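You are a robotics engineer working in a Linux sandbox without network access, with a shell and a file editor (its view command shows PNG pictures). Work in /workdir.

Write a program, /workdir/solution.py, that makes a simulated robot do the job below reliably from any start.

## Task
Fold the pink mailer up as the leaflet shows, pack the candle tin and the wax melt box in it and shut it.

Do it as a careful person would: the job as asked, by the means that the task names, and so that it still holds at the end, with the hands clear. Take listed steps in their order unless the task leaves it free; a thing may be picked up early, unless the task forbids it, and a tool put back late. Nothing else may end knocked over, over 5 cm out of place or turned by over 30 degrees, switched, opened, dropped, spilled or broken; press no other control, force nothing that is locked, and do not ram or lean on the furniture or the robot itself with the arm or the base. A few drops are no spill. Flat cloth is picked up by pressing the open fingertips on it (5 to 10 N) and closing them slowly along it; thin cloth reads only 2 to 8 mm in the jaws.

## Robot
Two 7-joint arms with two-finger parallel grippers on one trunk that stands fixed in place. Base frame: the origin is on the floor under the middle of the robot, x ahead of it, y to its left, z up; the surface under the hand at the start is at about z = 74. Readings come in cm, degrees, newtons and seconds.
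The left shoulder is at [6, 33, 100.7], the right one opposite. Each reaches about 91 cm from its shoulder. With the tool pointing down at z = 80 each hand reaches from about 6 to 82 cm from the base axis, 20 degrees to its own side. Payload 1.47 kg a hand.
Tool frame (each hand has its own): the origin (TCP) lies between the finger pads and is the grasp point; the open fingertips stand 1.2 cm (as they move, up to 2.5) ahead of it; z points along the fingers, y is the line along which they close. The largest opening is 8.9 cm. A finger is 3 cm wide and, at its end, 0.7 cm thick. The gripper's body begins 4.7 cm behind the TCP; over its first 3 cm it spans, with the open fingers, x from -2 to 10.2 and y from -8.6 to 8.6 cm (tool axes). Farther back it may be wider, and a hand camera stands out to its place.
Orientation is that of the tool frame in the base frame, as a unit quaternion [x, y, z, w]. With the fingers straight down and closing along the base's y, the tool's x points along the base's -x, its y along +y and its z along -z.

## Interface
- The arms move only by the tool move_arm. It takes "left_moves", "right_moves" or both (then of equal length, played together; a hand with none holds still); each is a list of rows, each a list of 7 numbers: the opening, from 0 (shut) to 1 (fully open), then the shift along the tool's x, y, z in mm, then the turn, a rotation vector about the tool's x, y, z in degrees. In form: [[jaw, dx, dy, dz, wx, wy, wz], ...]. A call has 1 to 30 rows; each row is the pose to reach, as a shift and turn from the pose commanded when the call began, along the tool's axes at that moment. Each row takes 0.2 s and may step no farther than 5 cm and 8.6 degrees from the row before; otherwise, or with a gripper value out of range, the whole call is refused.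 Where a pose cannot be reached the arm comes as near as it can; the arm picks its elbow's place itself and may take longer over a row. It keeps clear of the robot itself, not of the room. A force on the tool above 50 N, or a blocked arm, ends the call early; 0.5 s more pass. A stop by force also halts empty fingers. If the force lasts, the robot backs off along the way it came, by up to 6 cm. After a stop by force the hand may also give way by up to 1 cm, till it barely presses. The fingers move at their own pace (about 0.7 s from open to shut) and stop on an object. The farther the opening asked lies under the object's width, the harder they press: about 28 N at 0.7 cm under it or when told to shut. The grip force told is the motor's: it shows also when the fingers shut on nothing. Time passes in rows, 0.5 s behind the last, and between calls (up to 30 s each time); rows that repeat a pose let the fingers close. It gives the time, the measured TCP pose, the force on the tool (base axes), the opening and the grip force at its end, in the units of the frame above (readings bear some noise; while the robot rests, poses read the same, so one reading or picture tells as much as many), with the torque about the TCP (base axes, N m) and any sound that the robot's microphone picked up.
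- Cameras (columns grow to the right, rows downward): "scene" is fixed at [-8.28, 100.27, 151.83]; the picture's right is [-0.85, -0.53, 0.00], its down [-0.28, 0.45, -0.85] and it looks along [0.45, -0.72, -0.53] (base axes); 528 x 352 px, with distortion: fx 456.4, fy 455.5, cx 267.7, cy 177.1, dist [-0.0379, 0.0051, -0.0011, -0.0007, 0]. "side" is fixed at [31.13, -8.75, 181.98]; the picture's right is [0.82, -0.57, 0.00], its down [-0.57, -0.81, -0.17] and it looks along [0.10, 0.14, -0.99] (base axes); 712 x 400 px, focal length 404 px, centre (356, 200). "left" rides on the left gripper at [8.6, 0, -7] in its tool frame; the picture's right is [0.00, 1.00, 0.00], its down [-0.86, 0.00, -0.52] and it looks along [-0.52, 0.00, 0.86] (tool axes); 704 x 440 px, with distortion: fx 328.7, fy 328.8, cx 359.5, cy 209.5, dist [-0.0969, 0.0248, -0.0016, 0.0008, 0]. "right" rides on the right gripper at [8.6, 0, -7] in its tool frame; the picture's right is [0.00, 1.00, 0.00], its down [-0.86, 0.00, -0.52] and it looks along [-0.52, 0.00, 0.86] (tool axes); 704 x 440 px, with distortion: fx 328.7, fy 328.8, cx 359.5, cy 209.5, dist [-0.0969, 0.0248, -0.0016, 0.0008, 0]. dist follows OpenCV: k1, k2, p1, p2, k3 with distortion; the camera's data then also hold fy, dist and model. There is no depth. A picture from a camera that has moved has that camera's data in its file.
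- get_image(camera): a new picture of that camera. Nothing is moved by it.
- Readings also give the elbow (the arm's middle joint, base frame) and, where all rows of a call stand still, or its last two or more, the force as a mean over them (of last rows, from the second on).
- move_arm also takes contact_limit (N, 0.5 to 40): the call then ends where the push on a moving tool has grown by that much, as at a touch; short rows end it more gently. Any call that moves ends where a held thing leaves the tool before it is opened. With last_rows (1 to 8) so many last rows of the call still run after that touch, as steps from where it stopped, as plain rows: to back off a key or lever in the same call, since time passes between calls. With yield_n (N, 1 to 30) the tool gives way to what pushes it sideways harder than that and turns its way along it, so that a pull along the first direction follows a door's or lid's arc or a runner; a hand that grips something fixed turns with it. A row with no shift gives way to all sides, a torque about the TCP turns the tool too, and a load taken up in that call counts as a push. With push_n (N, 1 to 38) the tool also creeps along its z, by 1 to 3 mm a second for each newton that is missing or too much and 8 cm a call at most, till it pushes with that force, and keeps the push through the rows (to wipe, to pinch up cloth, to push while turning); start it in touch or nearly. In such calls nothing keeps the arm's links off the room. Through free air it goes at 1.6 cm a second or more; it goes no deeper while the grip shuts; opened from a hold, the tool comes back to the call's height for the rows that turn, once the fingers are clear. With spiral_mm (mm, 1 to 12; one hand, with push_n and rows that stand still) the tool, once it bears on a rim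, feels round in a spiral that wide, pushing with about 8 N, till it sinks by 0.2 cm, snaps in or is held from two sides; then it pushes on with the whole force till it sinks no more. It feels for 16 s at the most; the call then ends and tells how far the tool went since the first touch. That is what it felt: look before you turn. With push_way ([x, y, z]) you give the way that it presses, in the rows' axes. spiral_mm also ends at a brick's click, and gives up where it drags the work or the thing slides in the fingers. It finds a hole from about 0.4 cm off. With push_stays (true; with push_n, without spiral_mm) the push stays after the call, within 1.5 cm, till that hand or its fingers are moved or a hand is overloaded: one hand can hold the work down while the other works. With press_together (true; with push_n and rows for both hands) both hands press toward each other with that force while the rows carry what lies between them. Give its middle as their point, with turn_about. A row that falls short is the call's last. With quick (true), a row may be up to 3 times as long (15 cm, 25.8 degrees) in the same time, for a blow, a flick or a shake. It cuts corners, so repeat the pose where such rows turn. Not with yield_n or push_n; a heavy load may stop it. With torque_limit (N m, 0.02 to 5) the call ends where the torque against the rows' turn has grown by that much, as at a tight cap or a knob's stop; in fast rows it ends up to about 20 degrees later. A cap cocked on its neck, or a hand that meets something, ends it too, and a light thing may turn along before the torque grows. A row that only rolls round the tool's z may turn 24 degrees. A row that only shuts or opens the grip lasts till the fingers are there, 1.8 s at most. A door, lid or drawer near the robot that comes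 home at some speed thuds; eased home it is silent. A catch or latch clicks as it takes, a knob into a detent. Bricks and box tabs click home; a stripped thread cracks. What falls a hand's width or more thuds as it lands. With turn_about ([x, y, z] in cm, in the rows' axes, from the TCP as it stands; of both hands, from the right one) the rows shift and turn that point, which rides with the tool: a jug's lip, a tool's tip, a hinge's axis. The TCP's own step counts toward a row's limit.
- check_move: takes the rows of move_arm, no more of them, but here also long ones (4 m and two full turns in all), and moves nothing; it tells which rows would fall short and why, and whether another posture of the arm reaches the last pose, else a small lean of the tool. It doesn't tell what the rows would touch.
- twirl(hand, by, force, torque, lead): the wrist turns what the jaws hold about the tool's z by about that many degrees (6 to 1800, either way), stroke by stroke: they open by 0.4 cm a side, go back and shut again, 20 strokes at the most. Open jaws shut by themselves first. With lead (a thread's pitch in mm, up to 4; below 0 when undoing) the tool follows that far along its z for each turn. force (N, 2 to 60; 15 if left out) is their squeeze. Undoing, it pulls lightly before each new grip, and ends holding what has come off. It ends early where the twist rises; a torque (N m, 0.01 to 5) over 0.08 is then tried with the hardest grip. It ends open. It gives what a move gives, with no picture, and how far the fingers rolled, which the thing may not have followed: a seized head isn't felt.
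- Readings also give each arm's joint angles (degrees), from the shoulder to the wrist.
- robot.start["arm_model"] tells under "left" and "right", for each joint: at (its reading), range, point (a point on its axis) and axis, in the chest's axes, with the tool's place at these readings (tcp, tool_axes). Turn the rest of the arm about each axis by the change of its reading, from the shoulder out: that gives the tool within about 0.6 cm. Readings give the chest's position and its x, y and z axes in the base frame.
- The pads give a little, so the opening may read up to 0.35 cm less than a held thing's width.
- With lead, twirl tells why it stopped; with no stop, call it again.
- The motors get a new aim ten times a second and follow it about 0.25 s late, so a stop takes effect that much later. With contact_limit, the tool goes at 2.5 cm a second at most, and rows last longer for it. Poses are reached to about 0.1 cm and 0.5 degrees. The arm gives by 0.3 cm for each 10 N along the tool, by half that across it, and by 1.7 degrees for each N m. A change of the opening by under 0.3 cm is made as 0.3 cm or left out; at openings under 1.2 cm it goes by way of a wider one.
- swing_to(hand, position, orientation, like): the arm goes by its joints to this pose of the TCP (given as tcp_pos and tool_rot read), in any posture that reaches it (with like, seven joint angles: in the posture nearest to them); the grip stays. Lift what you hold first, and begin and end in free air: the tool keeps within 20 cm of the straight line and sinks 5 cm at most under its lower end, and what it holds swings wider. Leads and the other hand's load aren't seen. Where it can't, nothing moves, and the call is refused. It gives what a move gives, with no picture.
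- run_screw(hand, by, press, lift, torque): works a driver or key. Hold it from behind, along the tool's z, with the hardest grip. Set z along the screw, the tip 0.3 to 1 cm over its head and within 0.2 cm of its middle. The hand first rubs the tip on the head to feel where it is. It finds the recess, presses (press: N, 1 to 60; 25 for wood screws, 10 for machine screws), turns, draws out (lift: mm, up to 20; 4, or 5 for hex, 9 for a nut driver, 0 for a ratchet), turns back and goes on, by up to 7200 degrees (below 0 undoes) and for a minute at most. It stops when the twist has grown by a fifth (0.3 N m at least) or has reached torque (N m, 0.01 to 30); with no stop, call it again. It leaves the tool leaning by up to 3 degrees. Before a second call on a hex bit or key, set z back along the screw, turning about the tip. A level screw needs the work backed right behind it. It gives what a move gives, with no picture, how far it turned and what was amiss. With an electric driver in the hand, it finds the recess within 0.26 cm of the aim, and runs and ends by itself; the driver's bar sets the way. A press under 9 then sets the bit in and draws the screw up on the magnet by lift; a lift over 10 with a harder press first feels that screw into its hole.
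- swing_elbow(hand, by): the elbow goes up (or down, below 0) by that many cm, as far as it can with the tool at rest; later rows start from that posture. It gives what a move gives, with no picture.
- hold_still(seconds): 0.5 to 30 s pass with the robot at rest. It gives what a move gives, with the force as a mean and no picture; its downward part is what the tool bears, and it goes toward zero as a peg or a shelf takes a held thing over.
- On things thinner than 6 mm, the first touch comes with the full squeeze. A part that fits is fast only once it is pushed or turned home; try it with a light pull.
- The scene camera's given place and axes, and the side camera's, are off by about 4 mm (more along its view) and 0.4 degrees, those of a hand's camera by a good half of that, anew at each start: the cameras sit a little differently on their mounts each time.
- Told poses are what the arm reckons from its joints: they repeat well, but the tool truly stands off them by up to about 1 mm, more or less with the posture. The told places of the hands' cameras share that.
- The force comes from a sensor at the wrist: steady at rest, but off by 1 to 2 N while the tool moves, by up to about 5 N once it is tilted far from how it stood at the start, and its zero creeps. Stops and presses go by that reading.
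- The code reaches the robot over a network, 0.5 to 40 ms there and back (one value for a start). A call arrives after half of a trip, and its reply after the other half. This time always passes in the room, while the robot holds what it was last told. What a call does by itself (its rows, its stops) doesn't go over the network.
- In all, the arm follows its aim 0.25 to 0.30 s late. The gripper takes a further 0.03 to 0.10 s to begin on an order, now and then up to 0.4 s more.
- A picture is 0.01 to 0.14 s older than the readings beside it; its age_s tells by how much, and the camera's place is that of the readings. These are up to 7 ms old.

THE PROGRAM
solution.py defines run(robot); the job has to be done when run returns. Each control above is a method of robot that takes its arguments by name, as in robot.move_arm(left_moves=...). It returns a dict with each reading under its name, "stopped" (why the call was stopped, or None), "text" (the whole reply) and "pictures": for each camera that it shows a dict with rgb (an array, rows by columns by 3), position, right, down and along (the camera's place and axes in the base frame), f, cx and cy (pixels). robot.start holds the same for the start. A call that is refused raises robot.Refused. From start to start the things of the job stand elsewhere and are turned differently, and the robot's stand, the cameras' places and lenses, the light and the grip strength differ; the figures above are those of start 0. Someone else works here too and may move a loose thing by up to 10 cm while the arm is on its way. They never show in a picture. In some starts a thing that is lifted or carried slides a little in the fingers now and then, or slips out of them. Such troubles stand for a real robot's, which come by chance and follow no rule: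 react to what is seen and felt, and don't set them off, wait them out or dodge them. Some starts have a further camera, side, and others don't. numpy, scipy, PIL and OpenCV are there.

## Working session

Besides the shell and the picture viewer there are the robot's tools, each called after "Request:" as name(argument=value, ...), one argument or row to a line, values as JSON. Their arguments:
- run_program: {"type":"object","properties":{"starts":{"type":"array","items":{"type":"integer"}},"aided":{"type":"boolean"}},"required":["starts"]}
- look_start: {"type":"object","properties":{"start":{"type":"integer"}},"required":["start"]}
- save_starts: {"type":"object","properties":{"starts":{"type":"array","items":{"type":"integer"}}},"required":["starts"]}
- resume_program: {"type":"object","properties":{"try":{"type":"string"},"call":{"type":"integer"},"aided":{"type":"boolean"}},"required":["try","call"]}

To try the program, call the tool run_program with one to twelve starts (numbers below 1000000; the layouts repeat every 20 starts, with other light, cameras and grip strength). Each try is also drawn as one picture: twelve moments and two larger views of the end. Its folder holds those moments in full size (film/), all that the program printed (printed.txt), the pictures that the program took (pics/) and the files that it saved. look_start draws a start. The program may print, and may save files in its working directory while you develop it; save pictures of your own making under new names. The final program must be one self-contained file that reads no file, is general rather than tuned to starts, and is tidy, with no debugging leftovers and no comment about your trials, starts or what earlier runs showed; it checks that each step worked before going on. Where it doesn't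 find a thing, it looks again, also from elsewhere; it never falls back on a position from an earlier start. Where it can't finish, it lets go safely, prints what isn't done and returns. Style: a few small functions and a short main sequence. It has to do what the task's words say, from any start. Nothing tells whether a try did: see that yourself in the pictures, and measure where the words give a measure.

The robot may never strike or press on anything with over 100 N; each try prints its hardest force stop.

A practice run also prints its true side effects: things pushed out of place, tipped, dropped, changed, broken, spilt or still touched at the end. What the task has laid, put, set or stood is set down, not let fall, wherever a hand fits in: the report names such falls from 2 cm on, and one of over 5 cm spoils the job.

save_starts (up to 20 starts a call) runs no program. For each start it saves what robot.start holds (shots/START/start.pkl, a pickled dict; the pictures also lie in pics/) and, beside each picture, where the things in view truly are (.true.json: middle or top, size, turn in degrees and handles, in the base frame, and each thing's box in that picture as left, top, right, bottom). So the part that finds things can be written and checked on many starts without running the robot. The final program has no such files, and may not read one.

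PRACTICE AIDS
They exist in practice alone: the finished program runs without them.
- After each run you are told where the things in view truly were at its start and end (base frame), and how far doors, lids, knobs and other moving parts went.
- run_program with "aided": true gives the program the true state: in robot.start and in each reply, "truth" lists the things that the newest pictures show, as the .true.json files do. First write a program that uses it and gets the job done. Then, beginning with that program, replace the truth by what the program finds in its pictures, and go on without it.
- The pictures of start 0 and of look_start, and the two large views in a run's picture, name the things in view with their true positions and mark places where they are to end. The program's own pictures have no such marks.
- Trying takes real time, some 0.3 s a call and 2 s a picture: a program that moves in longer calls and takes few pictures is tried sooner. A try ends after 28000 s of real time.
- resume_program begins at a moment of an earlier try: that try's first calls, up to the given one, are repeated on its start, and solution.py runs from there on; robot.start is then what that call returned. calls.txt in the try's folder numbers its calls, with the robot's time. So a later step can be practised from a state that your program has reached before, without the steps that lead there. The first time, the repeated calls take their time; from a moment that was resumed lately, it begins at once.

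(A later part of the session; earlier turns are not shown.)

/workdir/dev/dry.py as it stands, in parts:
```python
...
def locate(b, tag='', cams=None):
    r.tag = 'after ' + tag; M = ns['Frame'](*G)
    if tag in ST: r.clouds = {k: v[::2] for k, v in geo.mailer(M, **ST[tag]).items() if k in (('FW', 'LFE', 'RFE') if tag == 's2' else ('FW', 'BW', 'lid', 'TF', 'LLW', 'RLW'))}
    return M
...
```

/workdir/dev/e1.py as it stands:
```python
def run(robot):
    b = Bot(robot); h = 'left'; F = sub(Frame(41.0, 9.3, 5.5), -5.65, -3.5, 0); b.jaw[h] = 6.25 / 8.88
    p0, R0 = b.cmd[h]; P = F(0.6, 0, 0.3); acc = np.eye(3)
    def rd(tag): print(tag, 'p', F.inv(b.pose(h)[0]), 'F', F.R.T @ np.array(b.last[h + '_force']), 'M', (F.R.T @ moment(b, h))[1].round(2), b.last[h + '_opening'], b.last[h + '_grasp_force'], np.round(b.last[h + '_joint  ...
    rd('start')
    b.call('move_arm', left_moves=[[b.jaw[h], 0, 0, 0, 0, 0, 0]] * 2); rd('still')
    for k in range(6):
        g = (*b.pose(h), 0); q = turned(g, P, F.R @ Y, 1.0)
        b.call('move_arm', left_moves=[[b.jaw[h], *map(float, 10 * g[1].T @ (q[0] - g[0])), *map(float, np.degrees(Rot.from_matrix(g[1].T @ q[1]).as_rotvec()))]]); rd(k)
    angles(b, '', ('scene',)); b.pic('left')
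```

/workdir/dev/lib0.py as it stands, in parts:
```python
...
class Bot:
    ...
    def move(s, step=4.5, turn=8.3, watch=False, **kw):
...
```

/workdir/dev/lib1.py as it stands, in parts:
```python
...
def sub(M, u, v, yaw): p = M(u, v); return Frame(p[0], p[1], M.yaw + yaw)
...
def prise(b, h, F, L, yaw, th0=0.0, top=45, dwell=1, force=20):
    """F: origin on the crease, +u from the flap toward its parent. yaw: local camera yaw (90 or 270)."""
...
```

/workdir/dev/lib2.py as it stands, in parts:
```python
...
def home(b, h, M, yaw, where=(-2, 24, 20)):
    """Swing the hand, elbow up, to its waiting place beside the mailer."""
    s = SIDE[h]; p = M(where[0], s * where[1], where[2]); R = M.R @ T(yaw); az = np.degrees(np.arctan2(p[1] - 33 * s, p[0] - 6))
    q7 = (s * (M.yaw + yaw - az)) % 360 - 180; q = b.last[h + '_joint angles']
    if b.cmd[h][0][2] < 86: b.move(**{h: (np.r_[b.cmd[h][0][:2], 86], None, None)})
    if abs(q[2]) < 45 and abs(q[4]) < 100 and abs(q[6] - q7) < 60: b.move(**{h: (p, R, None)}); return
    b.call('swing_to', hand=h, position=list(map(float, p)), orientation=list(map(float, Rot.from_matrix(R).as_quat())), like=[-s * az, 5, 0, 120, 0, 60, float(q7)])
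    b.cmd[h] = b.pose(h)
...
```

```bash
cd /workdir; ls; ls dev; cat dev/mk.sh; cat dev/lib0.py dev/lib1.py
```

```text
dev
pics
runs
shots
solution.py
start0
v
dry.py
e1.py
fake.py
geo.py
kin.py
lib0.py
lib1.py
lib2.py
mk.sh
stages.py
vis.py
cd /workdir; (cat dev/lib0.py dev/lib1.py dev/lib2.py; if [ -n "$1" ]; then cat dev/stages.py; echo "STAGES = '$1'"; else cat dev/e1.py; fi) > solution.py
import numpy as np, cv2, json, time
from scipy.spatial.transform import Rotation as Rot
np.set_printoptions(precision=2, suppress=True, linewidth=160)
DOWN = np.diag([-1.0, 1.0, -1.0])
X, Y, Z = np.eye(3)
HANDS = ('left', 'right')
def rot(axis, deg): return Rot.from_rotvec(np.asarray(axis, float) * np.radians(deg)).as_matrix()
def ang(A, B): return np.degrees(Rot.from_matrix(A.T @ B).magnitude())
def T(yaw, tu=0.0, tv=0.0):
    """tool down with camera yaw; hand leans toward +u by tu and toward +v by tv"""
    return rot(Y, tu) @ rot(X, -tv) @ rot(Z, yaw) @ DOWN
def tiplen(j): return float(np.interp(j, [0, .125, .25, .375, .5, .625, .75, .875, 1], [2.44, 2.5, 2.51, 2.46, 2.36, 2.21, 2.0, 1.68, 1.22]))
def at(P, R, j, side=0, back=0.0, out=0.0, x=0.0):
    return (np.asarray(P) - R @ np.array([x, side * (j * 4.44 + out), tiplen(j) - back]), R, j)
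class Frame:
    def __init__(s, x, y, yaw, z=74.0): s.o = np.array([x, y, z], float); s.R = rot(Z, yaw); s.yaw = yaw
    def __call__(s, u, v, h=0.0): return s.o + s.R @ np.array([u, v, h], float)
    def inv(s, P): return s.R.T @ (P - s.o)
class Short(Exception): pass
class Bot:
    def __init__(s, robot):
        s.r = robot; s.last = robot.start; s.cmd = {}; s.jaw = {}; s.n = 0; s.log = open('log.txt', 'w')
        for h in HANDS:
            s.cmd[h] = s.pose(h); s.jaw[h] = min(1.0, max(0.0, s.last[h + '_opening'] / 8.88))
    def pose(s, h): return np.array(s.last[h + '_tcp_pos'], float), Rot.from_quat(s.last[h + '_tool_rot']).as_matrix()
    def force(s, h): return np.array(s.last.get(h + '_mean force', s.last[h + '_force']))
    def call(s, name, **kw):
        r = getattr(s.r, name)(**kw); s.n += 1
        if 'time' in r and name != 'check_move': s.last = r
        odd = [l for l in r['text'].split('\n') if not l.startswith(('time', 'left_', 'right_', 'chest', 'left joints', 'right joints', 'taken', 'hardest press', 'stops so far'))]
        if odd and not (len(odd) == 1 and 'as much as was asked' in odd[0]): print('  #', s.n, ' | '.join(odd).replace('the force on the tool changed by as much as was asked; the commanded pose now lies on the row\'s line, as far along as the tool got', 'touch').replace("the commanded pose is now the measured one", "")[:200])
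        if name != 'get_image':
            s.log.write(f'{s.n} {name} t={s.last["time"]} {odd}\n' + ''.join(f'   {h} p={s.pose(h)[0]} F={s.force(h)} open={s.last[h+"_opening"]} g={s.last[h+"_grasp_force"]} q={np.round(s.last[h+"_joint angles"]).astype(int)}\n' for h in HANDS)); s.log.flush()
        return r
    def move(s, step=4.5, turn=8.3, watch=False, **kw):
        paths = {h: kw.pop(h) for h in HANDS if h in kw}
        paths = {h: (w if isinstance(w, list) else [w]) for h, w in paths.items() if w is not None}
        N = max(len(w) for w in paths.values())
        dense = {h: [] for h in paths}; cur = {h: (*s.cmd[h], s.jaw[h]) for h in paths}
        for i in range(N):
            nxt = {}; n = 1
            for h, w in paths.items():
                t = w[min(i, len(w) - 1)]; c = cur[h]
                nxt[h] = (c[0] if t[0] is None else np.array(t[0], float), c[1] if t[1] is None else t[1], c[2] if t[2] is None else t[2])
                n = max(n, np.ceil(np.linalg.norm(nxt[h][0] - c[0]) / step - 1e-6), np.ceil(ang(c[1], nxt[h][1]) / turn - 1e-6))
            for h in paths:
                c, t = cur[h], nxt[h]; rv = Rot.from_matrix(c[1].T @ t[1]).as_rotvec()
                for k in range(1, int(n) + 1):
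                    u = k / n
                    dense[h].append((c[0] + u * (t[0] - c[0]), c[1] @ Rot.from_rotvec(u * rv).as_matrix(), c[2] + u * (t[2] - c[2])))
            cur = nxt
        M = len(next(iter(dense.values()))); a = 0; s.slipped = False
        while a < M:
            args = {}
            for h in dense:
                p0, R0 = s.cmd[h]
                args[h + '_moves'] = [[float(np.clip(j,0,1)), *map(float, 10 * R0.T @ (p - p0)), *map(float, np.degrees(Rot.from_matrix(R0.T @ R).as_rotvec()))] for p, R, j in dense[h][a:a + 30]]
            s.call('move_arm', **args, **kw); why = s.last['stopped']
            for h in dense:
                p, R, j = dense[h][a:a + 30][-1]; s.jaw[h] = j; q, Q = s.pose(h)
                e, re, f = np.linalg.norm(q - p), ang(R, Q), np.linalg.norm(s.force(h))
                free = f < 2.5 and (e > 0.15 or re > 0.7)
                s.cmd[h] = (q, Q) if why or free or 'push_n' in kw else (p, R)
                if not why and (e > 1.0 + 0.1 * f or re > 4) and 'push_n' not in kw:
                    s.show(); raise Short(f'{h} err {q-p} {re:.1f}')
            if why and 'held thing' in why and not watch:
                import re as _re
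                k = a + int(_re.search(r'row (\d+)', s.last['text']).group(1)) - 1
                for h in dense: s.jaw[h] = dense[h][k][2]
                return s.move(step=step, turn=turn, **{h: dense[h][k:] for h in dense}, **kw)
            if why: break
            a += 30
        return s.last['stopped']
    def show(s, tag=''):
        for h in HANDS:
            p, R = s.pose(h)
            print(f'{tag} t={s.last["time"]} {h} p={p} F={s.force(h)} open={s.last[h+"_opening"]} g={s.last[h+"_grasp_force"]} q={np.round(s.last[h+"_joint angles"]).astype(int)}')
    def pic(s, cam):
        s.lastpic = s.call('get_image', camera=cam)
        return s.lastpic['pictures'][cam]
STAY = (None, None, None)
def truth(b, cams=('side',)):
    T = {}
    for c in cams:
        b.pic(c)
        for t in b.lastpic.get('truth', []): T[t['name'].replace('pink mailer ', '')] = t
    return T
def angles(b, tag='', cams=('side',), all=False):
    T = truth(b, cams); m = T.get('pink mailer', {})
    short = lambda n: ''.join(w[0] for w in n.split()).upper() if n != 'lid' else 'lid'
    print(f'[{b.n}]', tag, f't={b.last["time"]}', m.get('centre'), m.get('yaw'), m.get('tilt'), ' '.join(f'{short(n)}={t["now"]:.1f}' for n, t in sorted(T.items()) if 'now' in t and (all or abs(t['now']) > 0.7)), 'FL', b.force('left'), 'FR', b.force('right'))
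    return T
def point(b, h, side=0):
    p, R = b.pose(h); j = b.last[h + '_opening'] / 8.88
    return p + R @ np.array([0, side * j * 4.44, tiplen(j)])
def roll(b, **by):
    n = int(np.ceil(max(abs(v) for v in by.values()) / 23.5))
    b.call('move_arm', **{h + '_moves': [[b.jaw[h], 0, 0, 0, 0, 0, -a * k / n] for k in range(1, n + 1)] for h, a in by.items()})
    for h, a in by.items(): b.cmd[h] = (b.cmd[h][0], b.cmd[h][1] @ rot(Z, -a))
def hold(b, h, P, R, n=15):
    b.move(**{h: at(P - [0, 0, 1.0], R, 0.0)}, contact_limit=5, step=0.25)
    b.move(**{h: [STAY] * 3}, push_n=n, push_stays=True, push_way=list(R.T @ -Z))
def turned(pose, P, axis, deg):
    Q = rot(axis, deg); return (P + Q @ (pose[0] - P), Q @ pose[1], pose[2])
def sub(M, u, v, yaw): p = M(u, v); return Frame(p[0], p[1], M.yaw + yaw)
def locate(b, tag='', cams=('scene',)):
    T = angles(b, tag, cams); m = T['pink mailer']; c = np.array(m['centre'][:2]); ys = []
    for n, t in T.items():
        if n.endswith('outer wall'): d = (np.array(t['pivot'][:2]) - c) * (1 if n[0] == 'l' else -1); ys.append(np.degrees(np.arctan2(d[1], d[0])) - 90)
    return Frame(*c, np.mean(ys + [m['yaw'] + 90]))
def bear(b, h, force, reach=1.5):
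    """Lower until touch, then press with force. Returns (touch pose, offset of the pressing command)."""
    if not b.move(**{h: (b.cmd[h][0] - reach * Z, None, None)}, contact_limit=5, step=0.2): print('no touch')
    p = b.cmd[h][0]; f0 = b.force(h)[2]
    b.move(**{h: [(p - 0.6 * Z, None, None)] * 3})
    f = b.force(h); k = np.clip((f[2] - f0) / 0.6, 10, 30); d = 0.6 + (force - f[2]) / k
    side = np.array([f[0], f[1], 0]) / max(f[2], 5) * force / 16
    return p, -d * Z + side * min(1, 0.5 / (np.linalg.norm(side) + 1e-9))
def press(b, h, P, R, force=15, high=6):
    b.move(**{h: [at(P + high * Z, R, 0.0), at(P + 0.8 * Z, R, 0.0)]})
    p, d = bear(b, h, force, 2.0)
    b.move(**{h: [(p + d, None, None)] * 3}); print('press', h, b.force(h))
def wait(b, s): b.call('hold_still', seconds=s)
def moment(b, h): return np.array(b.last[h + '_moment'])
def prise(b, h, F, L, yaw, th0=0.0, top=45, dwell=1, force=20):
    """F: origin on the crease, +u from the flap toward its parent. yaw: local camera yaw (90 or 270)."""
    o = 1 if yaw % 360 == 90 else -1; e = F.R @ X
    pad = 0.0 if th0 == 0 else 0.3
    s = L * np.sin(np.radians(th0)); C = np.array([pad + 0.6, 0, 0.3]); tilt = -1.8 if th0 == 0 else 0.0
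    def span(l):
        Q = rot(Y, l); a = Q @ X; c = C + Q @ [-0.6, 0, s] - [0, 0, 0.15]
        return a @ c + np.sqrt((a @ c) ** 2 - c @ c + L * L)
    def pose(l, d, extra):
        R = F.R @ T(yaw, l + tilt, 0); w = span(l); j = (span(0) + extra) / 8.88 if l < 25 else (span(top) + extra) / 8.88
        p = at(F(*(C + rot(Y, l) @ [-0.6, 0, 0])) + d, R, (w + max(extra, -0.2)) / 8.88, -o)[0]
        return (p, R, j)
    b.move(**{h: [pose(0, 8 * Z, 0.4), pose(0, 0.6 * Z, 0.4), STAY]}); f0, m0 = b.force(h), moment(b, h)
    b.move(**{h: pose(0, -1 * Z, 0.4)}, contact_limit=4, step=0.2)
    z = (b.cmd[h][0] - pose(0, 0 * Z, 0.4)[0]) * Z; f1 = b.force(h) - f0; d1 = z - 0.45 * Z
    b.move(**{h: [pose(0, d1, 0.4)] * 3}); f, m = b.force(h) - f0, moment(b, h) - m0
    k = np.clip((f[2] - f1[2]) / 0.45 * 1.15, 12, 40); d = d1 - (force - f[2]) / k * Z + np.array([f[0], f[1], 0]) / max(f[2], 5) * force / 30
    lever = ((F.R.T @ m)[1] + 0.02 * (f @ e)) / max(f[2], 5) / 0.035
    if th0 == 0: dt = np.clip((lever + 0.4) * 0.6, -0.5, 1.0); tilt += dt; d = d - 0.06 * dt * Z
    print(f'  bear z={z[2]:.2f} k={k:.0f} f={F.R.T @ f} lever={lever:.2f} tilt={tilt:.1f}'); sq = -0.55
    b.move(**{h: [pose(0, d1, 0.4), pose(0, d1, -0.1), STAY, pose(0.3, (d + d1) / 2, -0.1), pose(0.6, d, sq), STAY]})
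    print('  squeezed', F.R.T @ b.force(h), (F.R.T @ moment(b, h))[1].round(2), b.last[h + '_opening'], b.last[h + '_grasp_force'])
    why = b.move(**{h: [pose(l, d + e * min(0.7, l / 10, 0.2 + l / 50), sq) for l in [*np.arange(1.5, 24, 1.5), *np.linspace(24, top, 8)]] + [STAY] * (2 + 5 * dwell)}, watch=True)
    print('  prised', F.R.T @ b.force(h), b.last[h + '_opening'], b.last[h + '_grasp_force'])
    if why:
        b.move(**{h: [(b.cmd[h][0] + 3 * Z, None, 0.95), pose(0, 9 * Z, 1.4)]}); return False
    back = top - 0.42 * (top + th0) - 3
    b.move(**{h: [pose(l, d + 0.4 * e, sq) for l in np.linspace(top, back, 5)[1:]] + [pose(back, (d + z) / 2, 0.3), pose(back, z + 0.3 * Z, 1.4), pose(back, z + 0.5 * Z, 1.4), pose(back, 6 * Z, 1.4), pose(0, 9 * Z, 1.4)]})
    return True
def seize(b, h, F, L, yaw, th0, lean=-15, s=3.2):
    o = 1 if yaw % 360 == 90 else -1; R = F.R @ T(yaw, lean, 0)
    def pose(th, extra=0.0, up=0.0):
        a = np.radians(th); m = np.radians(90 + lean - th)
        E = F(-L * np.cos(a) - 0.15 * np.sin(a), 0, 0.15 + L * np.sin(a) - 0.15 * np.cos(a) + up)
        w = s * np.tan(m) + 0.3 / np.cos(m) if m > 0.01 else 0.0
        return at(E, R, (w + 2 * extra) / 8.88, o, back=s, out=-extra)
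    b.move(**{h: [pose(th0, 1.5, 7), pose(th0, 1.5), pose(th0, 0.4)] + [pose(a, 0, -0.2) for a in np.linspace(th0, 90 + lean, 7)] + [STAY] * 2})
```

```bash
cd /workdir; cat dev/lib2.py dev/stages.py
```

```text
SIDE = {'left': 1, 'right': -1}
def heading(R): return np.degrees(np.arctan2(-R[1, 0], -R[0, 0]))
def home(b, h, M, yaw, where=(-2, 24, 20)):
    """Swing the hand, elbow up, to its waiting place beside the mailer."""
    s = SIDE[h]; p = M(where[0], s * where[1], where[2]); R = M.R @ T(yaw); az = np.degrees(np.arctan2(p[1] - 33 * s, p[0] - 6))
    q7 = (s * (M.yaw + yaw - az)) % 360 - 180; q = b.last[h + '_joint angles']
    if b.cmd[h][0][2] < 86: b.move(**{h: (np.r_[b.cmd[h][0][:2], 86], None, None)})
    if abs(q[2]) < 45 and abs(q[4]) < 100 and abs(q[6] - q7) < 60: b.move(**{h: (p, R, None)}); return
    b.call('swing_to', hand=h, position=list(map(float, p)), orientation=list(map(float, Rot.from_matrix(R).as_quat())), like=[-s * az, 5, 0, 120, 0, 60, float(q7)])
    b.cmd[h] = b.pose(h)
def drag(b, M, G):
    def both(F, z): return {h: at(F(3, 12 * SIDE[h], z), F.R @ T(180), 0.0) for h in HANDS}
    b.move(**{h: [both(M, 8)[h], both(M, 0.6)[h]] for h in HANDS})
    b.move(**{h: [STAY] * 4 for h in HANDS}, push_n=8); print('down', b.force('left'), b.force('right'))
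    z = {h: b.cmd[h][0][2] - both(M, 0)[h][0][2] for h in HANDS}
    n = int(max(np.linalg.norm(G.o - M.o), abs(G.yaw - M.yaw) * 0.22) / 1.2) + 2
    far = max(np.linalg.norm(both(G, 0)[h][0] - both(M, 0)[h][0]) for h in HANDS)
    way = [Frame(*(M.o + t * (G.o - M.o))[:2], M.yaw + t * (G.yaw - M.yaw)) for t in np.linspace(0, 1 + 0.5 / max(far, 1), n + 1)[1:]]
    b.move(**{h: [both(F, z[h])[h] for F in way] + [STAY] for h in HANDS}, push_n=8); print('drag', b.force('left'), b.force('right'))
    b.move(**{h: (b.cmd[h][0] + 12 * Z, None, None) for h in HANDS})
def touch(P, n, R, j, side=0, x=0.0):
    """Pose whose finger (side; 0 = both) touches the plane through P from outside; n points into the card."""
    g = 4.44 * j; t = tiplen(j)
    K = np.array([(a, s * (g + y), t - d) for a in (-1.55, 1.55) for s in ((side,) if side else (1, -1)) for y, d in ((0, 0), (0.7, 0), (1.3, 0.8))])
    ref = np.array([x, side * (g + 0.35), t])
    return (P - R @ ref - n * ((K - ref) @ R.T @ n).max(), R, j)
def hold(b, h, P, R, force=15):
    q = touch(P, -Z, R, 0.0)
    b.move(**{h: [(q[0] + 9 * Z, R, 0.0), (q[0] + 0.7 * Z, R, 0.0)]})
    p, d = bear(b, h, force, 2.0)
    b.move(**{h: [(p + d, None, None)] * 2}); print('hold', h, b.force(h))
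def lift(b, h, by=10): b.move(**{h: (b.cmd[h][0] + by * Z, None, None)})
def ray(a): return np.array([-np.cos(np.radians(a)), 0, np.sin(np.radians(a))])
def nudge(F, yaw, E, a, lean, s, j=0.0, deeper=0.0):
    """Leading finger against a flap of angle a whose edge is at E (in F), reaching s past that edge."""
    e = max(a, 90 + lean); n = ray(e + 90)
    return touch(F(*(E - 0.15 * ray(a + 90) - s * ray(e) + deeper * n)), F.R @ n, F.R @ T(yaw, lean, 0), j, -1 if yaw % 360 == 90 else 1)
def front_wall(b, M, th0):
    F = sub(M, -5.65, -4, 0); C = np.array([0, 0, 0.15])
    def pose(a, deeper=0.0): return nudge(F, 270, C + 6.85 * ray(a), a, np.interp(a, [70, 140], [-15, 0]), np.interp(a, [th0, 40, 70], [1.1, 1.3, 1.8]), deeper=deeper)
    q = pose(th0, -1.0)
    b.move(right=[(q[0] + 9 * Z, q[1], 0.0), (q[0] + 2 * Z, q[1], 0.0), (q[0] + 0.3 * Z, q[1], 0.0), pose(th0), pose(th0, 0.2)] + [pose(a, 0.25) for a in [*np.arange(th0 + 4, 50, 4), *np.linspace(50, 130, 11)]] + [STAY]); angles(b, '130', ('scene',))
    b.move(right=[pose(a, 0.25) for a in np.arange(132, 156, 2)], contact_limit=9); angles(b, 'jam', ('scene',))
    p = b.cmd['right'][0]; b.move(right=[(p + 0.5 * F.R @ ray(230), None, None)] * 2); wait(b, 7); angles(b, 'held', ('scene',))
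    b.move(right=[pose(a) for a in np.linspace(135, 72, 7)]); lift(b, 'right', 9)
def back_wall(b, M):
    g = (*b.cmd['left'], 0.0); H = M(23.51, 0, 0.15); C = M(5.65, 0, 0.15)
    def pose(a, w, r=17.86):
        q = turned(g, H, -M.R @ Y, w - 75); return (q[0] + C + r * M.R @ ray(180 - a) - H, q[1], 0.0)
    w = lambda a: np.interp(a, [0, 75, 140], [75, 100, 103])
    r = 17.9
    for a0, a1 in ((0, 30), (30, 75), (75, 120), (120, 135), (135, 143)):
        b.move(left=[pose(a, w(a), r) for a in np.linspace(a0, a1, int((a1 - a0) / 5) + 1)[1:]] + [STAY]); angles(b, f'{a1} pull={-b.force("left") @ M.R @ ray(180 - a1):.1f}', ('scene',))
    wait(b, 7); angles(b, 'held', ('scene',))
    b.move(left=[pose(a, 103, r) for a in np.linspace(135, 83, 9)] + [pose(83, 90, r), STAY]); angles(b, 'back', ('scene',))
    b.move(left=[(None, None, 0.4)] * 2 + [(b.cmd['left'][0] + 6 * Z, None, 0.4)])
def ear(b, h, M, end, wall, top=150, dwell=6):
    """end: -1 front, +1 back. wall: that wall's angle."""
    s = SIDE[h]; up = M.R @ (ray(wall) * [-end, 1, 1]); inward = M.R @ (ray(wall + 90) * [-end, 1, 1]); out = s * M.R @ Y
    H = M(end * 5.65, s * 9, 0.15) + 3.6 * up
    def pose(a, off=0.0):
        c, n = np.cos(np.radians(a)), np.sin(np.radians(a)); N = c * inward - n * out
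        R = M.R @ rot(Z, s * end * np.interp(a, [60, 150], [0, 15])) @ T(90 * s, 0, 58 * s)
        return touch(H + 3.8 * (c * out + n * inward) - (0.15 + off) * N, N, R, 0.0, x=1.55)
    q = pose(0, 0.9)
    b.move(**{h: [(q[0] + 8 * out + 6 * Z, q[1], 0.0), (q[0] + 3 * out + 1 * Z, q[1], 0.0), q] + [pose(a) for a in np.linspace(0, top, 13)] + [STAY]}); angles(b, 'ear', ('scene',))
    wait(b, dwell); q = pose(70, 0.5)
    b.move(**{h: [pose(a) for a in np.linspace(top, 70, 6)] + [(q[0] + 7 * out + 4 * Z, q[1], 0.0)]})
def side_wall(b, h, M, th0=18):
    s = SIDE[h]; F = sub(M, 0, 9.33 * s, -90 * s); yaw = 90 * s % 360; o = 1 if yaw == 90 else -1
    def edge(a, be): return np.array([0, 0, 0.15]) + 6.9 * ray(a) + 0.68 * ray(a + be / 2) + 6.74 * ray(a + be)
    def pose(a, be, lean, over, j=0.0, deeper=0.0): return nudge(F, yaw, edge(a, be), a + be, lean, over, j, deeper)
    def astride(be, lean, over, gap):
        j = 0.5
        for _ in range(6):
            p, R, _j = pose(90, be, lean, over, j); u = F.inv(p + R @ [0, o * 4.44 * j, tiplen(j)])[0]
            j = float(np.clip(j + (u + 0.15 + gap) / 8.88 / np.cos(np.radians(lean)), 0, 1))
        return pose(90, be, lean, over, j)
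    q = pose(0, th0, -25, 1.0, deeper=-1.0)
    b.move(**{h: [(q[0] + 9 * Z, q[1], 0.0), (q[0] + 2 * Z, q[1], 0.0), (q[0] + 0.6 * Z, q[1], 0.0), pose(0, th0, -25, 1.0)] + [pose(a, th0 + 37 * min(1, a / 70), np.interp(a, [0, 30], [-25, -35]), np.interp(a, [0, 25], [1.0, 2.3]), deeper=0.15) for a in [*np.arange(3, 24, 3), *np.linspace(24, 90, 10)]] + [STAY]}); angles(b, 'A', ('scene',))
    b.move(**{h: [pose(90, 65, -35, 2.3, 0.2), pose(90, 70, -35, 2.3, 0.4), astride(75, -35, 2.3, 0.8), STAY]}); angles(b, 'B', ('scene',))
    b.move(**{h: [astride(be, np.interp(be, [75, 130], [-35, 0]), 2.3, np.interp(be, [75, 120], [0.8, 0.2])) for be in np.linspace(75, 150, 11)[1:]] + [STAY]}); angles(b, 'C', ('scene',))
    q = astride(150, 0, 2.3, 0.0); z = F.inv(q[0])[2] + tiplen(q[2])*0
    b.move(**{h: [(F(w / 2 - 0.15 if w > 1 else 0.34, 0, z), q[1], w / 8.88) for w in (2.6, 2.2, 1.8, 1.4, 1.0, 0.5, 0.0, 0.0, 0.0)]}); angles(b, 'D', ('scene',)); print(b.last[h + '_opening'], b.last[h + '_grasp_force'])
def let_go(b, h):
    b.move(**{h: [(None, None, 0.35)] * 3}); angles(b, 'open', ('scene',))
    lift(b, h, 9)
def s0(b):
    G = Frame(41, 10, 0); M = locate(b, 'start')
    home(b, 'right', M, -180, (3, 16, 14)); home(b, 'left', M, 180, (3, 14, 14))
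    drag(b, M, G); home(b, 'right', G, -180, (-4, 42, 28)); M = locate(b, 'dragged')
    home(b, "left", M, 180, (0, 16, 14)); prise(b, "left", sub(M, 0, 16.91, -90), 6.74, 270); M = locate(b, 'L inner')
    prise(b, 'left', sub(M, 0, -16.91, 90), 6.74, 90); M = locate(b, 'R inner')
    home(b, 'left', M, 90, (-4, -3, 14)); prise(b, 'left', sub(M, -5.65, -3.5, 0), 6.85, 90); M = locate(b, 'front')
def s1(b):
    M = locate(b, 's1'); home(b, 'left', M, 180, (3, 14, 14)); home(b, 'right', M, -90, (-10, 12, 16))
    hold(b, 'left', M(3, 6.5, 0.3), M.R @ T(180, 0, 38)); front_wall(b, M, 18); lift(b, 'left'); M = locate(b, 'FW')
def s2(b):
    M = locate(b, 's2'); home(b, 'right', M, -180, (2, 26, 18)); home(b, 'left', M, 90, (12, 2, 16))
    prise(b, 'left', sub(M, 23.51, 0, 180), 6.24, 270); M = locate(b, 'tuck')
    prise(b, 'left', sub(M, 23.51, 0, 180), 6.24, 270, 16); M = locate(b, 'tuck')
    seize(b, 'left', sub(M, 23.51, 0, 180), 6.24, 270, 28); M = locate(b, 'seized')
    hold(b, 'right', M(2.5, -15.6, 0.3), M.R @ T(180, 0, -30)); back_wall(b, M); lift(b, 'right'); b.move(left=(M(2, 24, 29), None, None)); M = locate(b, 'BW')
def s3(b):
    M = locate(b, 's3')
    for h, o in (('left', 'right'), ('right', 'left')):
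        s = SIDE[h]; home(b, h, M, 90 * s); home(b, o, M, 90 * s, (-1, 20, 20))
        hold(b, o, M(0, -4.5 * s, 0.3), M.R @ T(90 * s, 0, -12 * s))
        ear(b, h, M, 1, 81); locate(b, 'back ear'); ear(b, h, M, -1, 82); lift(b, o, 12); M = locate(b, 'front ear')
def s4(b):
    M = locate(b, 's4'); home(b, 'right', M, 0); home(b, 'left', M, 270, (-1, 14, 16))
    hold(b, 'left', M(0, 5.5, 0.3), M.R @ T(270, 0, 12))
    side_wall(b, 'right', M); lift(b, 'left', 12); M = locate(b, 'side')
def s5(b):
    M = locate(b, 's5'); home(b, 'left', M, 0)
    side_wall(b, 'left', M); let_go(b, 'left'); let_go(b, 'right'); M = locate(b, 'side')
def run(robot):
    b = Bot(robot)
    for s in STAGES: globals()['s' + s](b); print('== stage', s, 'ends at call', b.n)
STAGES = '012'
```

```bash
cd /workdir; ls runs | tail -8; ls runs/033_start19 runs/033_start19/film; cat runs/033_start19/printed.txt | tail -30; cat dev/dry.py dev/geo.py
```

```text
028_start19
029_start19
030_start19
030_start7
031_start19
032_start19
033_start10
033_start19
runs/033_start19:
calls.txt
film
film.png
log.txt
pics
printed.txt
solution.py

runs/033_start19/film:
00_0s.png
01_8s.png
02_17s.png
03_30s.png
04_40s.png
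05_51s.png
06_71s.png
07_78s.png
08_90s.png
09_94s.png
10_102s.png
11_107s.png
[1] start t=0.0 [42.1, 11.2, 74.1] -82.0 0  FL [0. 0. 0.] FR [0. 0. 0.]
down [-2.33  0.89  6.57] [-2.31 -1.84  6.75]
drag [-1.2  3.4  7.7] [2.5 1.4 6.9]
[9] dragged t=16.8 [41.4, 10.2, 74.2] -87.0 0  FL [ 0.3  0.2 -0.1] FR [0.1 0.3 0. ]
  bear z=0.02 k=25 f=[ 0.81 -4.55 10.63] lever=-0.08 tilt=-1.6
  squeezed [-6.36 -1.2  15.3 ] -0.42 6.59 16.4
  prised [-5.93 -0.22 19.59] 6.16 11.8
[17] L inner t=33.4 [41.4, 9.7, 74.2] -87.0 0 LIW=18.9 FL [ 0.1  0.1 -0.4] FR [-0.2  0.2 -0.2]
  bear z=0.02 k=13 f=[0.63 1.54 6.05] lever=-1.08 tilt=-2.2
  squeezed [ 0.91  2.05 20.8 ] -0.39 6.43 9.3
  prised [-6.97 -2.99 21.  ] 6.21 12.2
[24] R inner t=51.4 [41.2, 9.5, 74.2] -87.0 0 RIW=14.8 FL [ 0.3  0.3 -0.3] FR [-0.1  0.3 -0.2]
  bear z=-0.04 k=20 f=[0.03 0.73 9.32] lever=-0.01 tilt=-1.6
  # 30 stopped in row 6 (left hand): the force on the tool passed its limit at 50 N (the readings are from after the stop); 
  squeezed [-2.54  1.22  6.5 ] -0.17 5.47 0.1
  prised [-1.08  0.94  1.48] 6.08 0.1
[33] front t=70.6 [43.0, 9.7, 74.2] -87.0 0 RIW=15.5 FL [ 0.1  0.3 -0.3] FR [-0.1  0.2 -0.3]
== stage 0 ends at call 33
[34] s1 t=70.6 [43.0, 9.7, 74.2] -87.0 0 RIW=15.5 FL [ 0.1  0.3 -0.3] FR [-0.1  0.2 -0.3]
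hold left [ 1.2 -0.7 12.5]
[43] 130 t=89.8 [43.0, 9.7, 74.1] -87.0 0 LIW=18.8 FL [ 0.7 -0.4 12.8] FR [ 0.1  0.2 -0.1]
[45] jam t=93.6 [43.0, 9.7, 74.1] -87.0 0 LIW=18.8 FL [ 1.3 -0.5 13. ] FR [-0.2  0.   0. ]
[48] held t=102.1 [43.0, 9.7, 74.1] -87.0 0 LIW=18.8 FL [ 1.15 -0.58 12.67] FR [-0.17  0.32 -0.01]
[52] FW t=106.5 [42.9, 9.8, 74.1] -87.0 0 LIW=18.8 FL [1.1 0.7 0.4] FR [ 0.2  0.4 -0.3]
== stage 1 ends at call 52
import sys, os; sys.path.insert(0, '/workdir/dev'); os.chdir('/tmp')
from fake import Fake
import numpy as np
src = open('/workdir/solution.py').read(); ns = {}; exec(src, ns)
r = Fake(int(sys.argv[1]) if len(sys.argv) > 1 else 19); G = [float(a) for a in sys.argv[2:5]] or [41, 10, 0]
import geo
ST = {'s2': dict(FW=82), 'BW': dict(FW=82, BW=81), 's3': dict(FW=82, BW=81), 's4': dict(FW=82, BW=81, FE=80, BE=80)}
def locate(b, tag='', cams=None):
    r.tag = 'after ' + tag; M = ns['Frame'](*G)
    if tag in ST: r.clouds = {k: v[::2] for k, v in geo.mailer(M, **ST[tag]).items() if k in (('FW', 'LFE', 'RFE') if tag == 's2' else ('FW', 'BW', 'lid', 'TF', 'LLW', 'RLW'))}
    return M
def bear(b, h, force, reach=1.5): return b.cmd[h][0] - 0.7 * ns['Z'], -1.0 * ns['Z']
ns.update(locate=locate, bear=bear, angles=lambda b, tag='', *a, **k: setattr(r, 'tag', 'after ' + tag), print=lambda *a, **k: None, FAKE=r)
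ns['run'](r); print('time', r.t)
import numpy as np, sys
sys.path.insert(0, '/workdir/dev')
from lib0 import rot, T, at, tiplen, Frame, X, Y, Z
def hand_boxes(j):
    g = 4.44 * j; t = tiplen(j); B = {}
    for s in (1, -1):
        y = lambda a, b: tuple(sorted((s * a, s * b)))
        B[f'tip{s}'] = ((-1.55, 1.55), y(g, g + .7), (t - .8, t))
        B[f'fin{s}'] = ((-1.55, 1.55), y(g, g + 1.3), (t - 4, t - .8))
        B[f'mid{s}'] = ((-.7, .7), y(g + .3, g + 3.0), (t - 5.6, t - 4.0))
        B[f'link{s}'] = ((-.7, .7), y(g * .5, min(g + 4.8, 8.8)), (t - 7.4, t - 5.4))
    B['palm'] = ((-2.3, 2.3), (-4.7, 4.7), (-8, -4.4)); B['palm2'] = ((-3.3, 3.3), (-4.7, 4.7), (-12, -8))
    B['back'] = ((-5.6, -3), (-1.6, 1.6), (-11.5, -7.7)); B['cam'] = ((7.6, 10.8), (-1.5, 1.5), (-9.5, -6.0))
    B['brk'] = ((3, 9), (-.8, .8), (-10.5, -8.2)); B['flange'] = ((-3.7, 3.7), (-3.7, 3.7), (-18, -12)); B['wrist'] = ((-4.6, 4.6), (-4.6, 4.6), (-32, -18))
    return {k: np.array(v, float) for k, v in B.items()}
def hand_pts(pose):
    p, R, j = pose; out = {}
    for k, b in hand_boxes(j).items():
        g = np.stack(np.meshgrid(*[np.linspace(a, c, max(2, int((c - a) / .7) + 1)) for a, c in b]), -1).reshape(-1, 3)
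        out[k] = p + g @ R.T
    return out
def dist(pose, clouds, skip=()):
    p, R, j = pose; res = []
    for k, b in hand_boxes(j).items():
        if k.startswith(tuple(skip)) and skip: continue
        for n, P in clouds.items():
            q = np.abs((P - p) @ R - b.mean(1)) - (b[:, 1] - b[:, 0]) / 2
            res.append((float((np.linalg.norm(np.maximum(q, 0), axis=1) + np.minimum(q.max(1), 0)).min()), k, n))
    return sorted(res)
def fill(poly, res=.4):
    import cv2
    poly = np.array(poly, float); lo, hi = poly.min(0), poly.max(0)
    g = np.stack(np.meshgrid(np.arange(lo[0], hi[0] + res, res), np.arange(lo[1], hi[1] + res, res)), -1).reshape(-1, 2)
    c = poly.astype(np.float32); g = g[[cv2.pointPolygonTest(c, (float(a), float(b)), False) >= 0 for a, b in g]]
    e = [a + (b - a) * t for a, b in zip(poly, np.roll(poly, -1, 0)) for t in np.linspace(0, 1, int(np.linalg.norm(b - a) / .25) + 2)]
    return np.c_[np.vstack([g, e]), np.full(len(g) + len(e), .15)]
rect = lambda a, b, c, d: [(a, c), (b, c), (b, d), (a, d)]
PAN = {'base': (None, None, None, rect(-5.65, 5.65, -9.33, 9.33)),
       'FW': ('base', (-5.65, 0), Y, rect(-12.5, -5.65, -9, 9)), 'BW': ('base', (5.65, 0), -Y, rect(5.65, 12.55, -9, 9)),
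       'lid': ('BW', (12.55, 0), -Y, rect(12.55, 23.51, -8.2, 8.2)), 'TF': ('lid', (23.51, 0), -Y, [(23.51, -7.75), (28.5, -7.75), (29.75, -6), (29.75, 6), (28.5, 7.75), (23.51, 7.75)])}
for n, s in (('L', 1), ('R', -1)):
    m = lambda P: [(u, s * v) for u, v in P]
    ear = [(5.95, 9), (12.3, 9), (12.1, 11.8), (10.7, 14.2), (5.95, 14.2)]
    PAN[n + 'FE'] = ('FW', (0, 9 * s), s * X, m([(-u, v) for u, v in ear])); PAN[n + 'BE'] = ('BW', (0, 9 * s), s * X, m(ear))
    PAN[n + 'OW'] = ('base', (0, 9.33 * s), s * X, m(rect(-5.8, 5.8, 9.33, 16.23))); PAN[n + 'WT'] = (n + 'OW', (0, 16.23 * s), s * X, m(rect(-5.6, 5.6, 16.23, 16.91)))
    PAN[n + 'IW'] = (n + 'WT', (0, 16.91 * s), s * X, m([(-5.4, 16.91), (5.4, 16.91), (5.05, 23.65), (-5.05, 23.65)]))
    PAN[n + 'LW'] = ('lid', (0, 8.2 * s), s * X, m([(12.8, 8.2), (22.8, 8.2), (20.8, 14.2), (17.6, 14.2), (14.9, 11.8)]))
PTS = {k: fill(v[3]) for k, v in PAN.items()}
def mailer(M, **ang):
    F = {'base': (np.eye(3), np.zeros(3))}; out = {}
    for k, (par, o, ax, _) in PAN.items():
        if par:
            Q = rot(ax, ang.get(k, ang.get(k[1:], 0) if len(k) == 3 and k[0] in 'LR' else 0)); o = np.array([*o, .15]); R, t = F[par]; F[k] = (R @ Q, t + R @ (o - Q @ o))
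        R, t = F[k]; out[k] = M.o + (PTS[k] @ R.T + t) @ M.R.T
    return out
def report(pose, clouds, skip=('tip',), n=3, other=None):
    c = dict(clouds)
    if other is not None: c.update({'o.' + k: v for k, v in hand_pts(other).items()})
    low = sorted((float(v[:, 2].min() - 74), k, 'table') for k, v in hand_pts(pose).items() if not k.startswith(('tip', 'fin')))
    return ' '.join(f'{k}/{m}={d:.1f}' for d, k, m in sorted(dist(pose, c, skip) + low[:1])[:n])
```

View /workdir/start0/pics/000_scene.png

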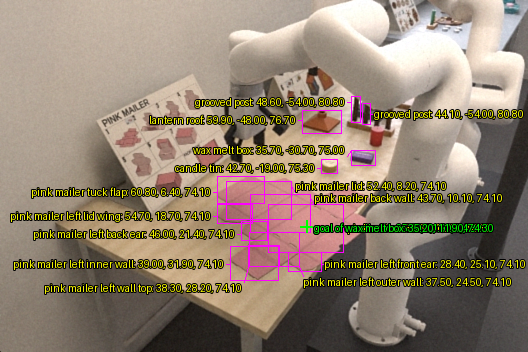

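```bash
cd /workdir; python3 - <<'E'
s=open('dev/stages.py').read()
s=s.replace("""    home(b, 'left', M, 90, (-4, -3, 14)); prise(b, 'left', sub(M, -5.65, -3.5, 0), 6.85, 90); M = locate(b, 'front')
def s1(b):
    M = locate(b, 's1'); home(b, 'left', M, 180, (3, 14, 14)); home(b, 'right', M, -90, (-10, 12, 16))
""","""def s1(b):
    M = locate(b, 's1'); home(b, 'left', M, 180, (6, 24, 18)); home(b, 'right', M, -90, (-9, 2, 14))
    prise(b, 'right', sub(M, -5.65, 3.5, 0), 6.85, 270); M = locate(b, 'front')
    b.move(right=(M(-14, -6, 14), None, None))
""")
open('dev/stages.py','w').write(s)
E
sh dev/mk.sh 1; python3 dev/dry.py 19 | tail -30
```

```text
   !10 after front t=30 hands 3.7 palm2
   !11 after 130 t=33 hands 2.4 palm
   !12 after jam t=34 hands 2.7 palm2
   !13 after held t=43 hands 3.5 palm2
time 45.099999999999994
```

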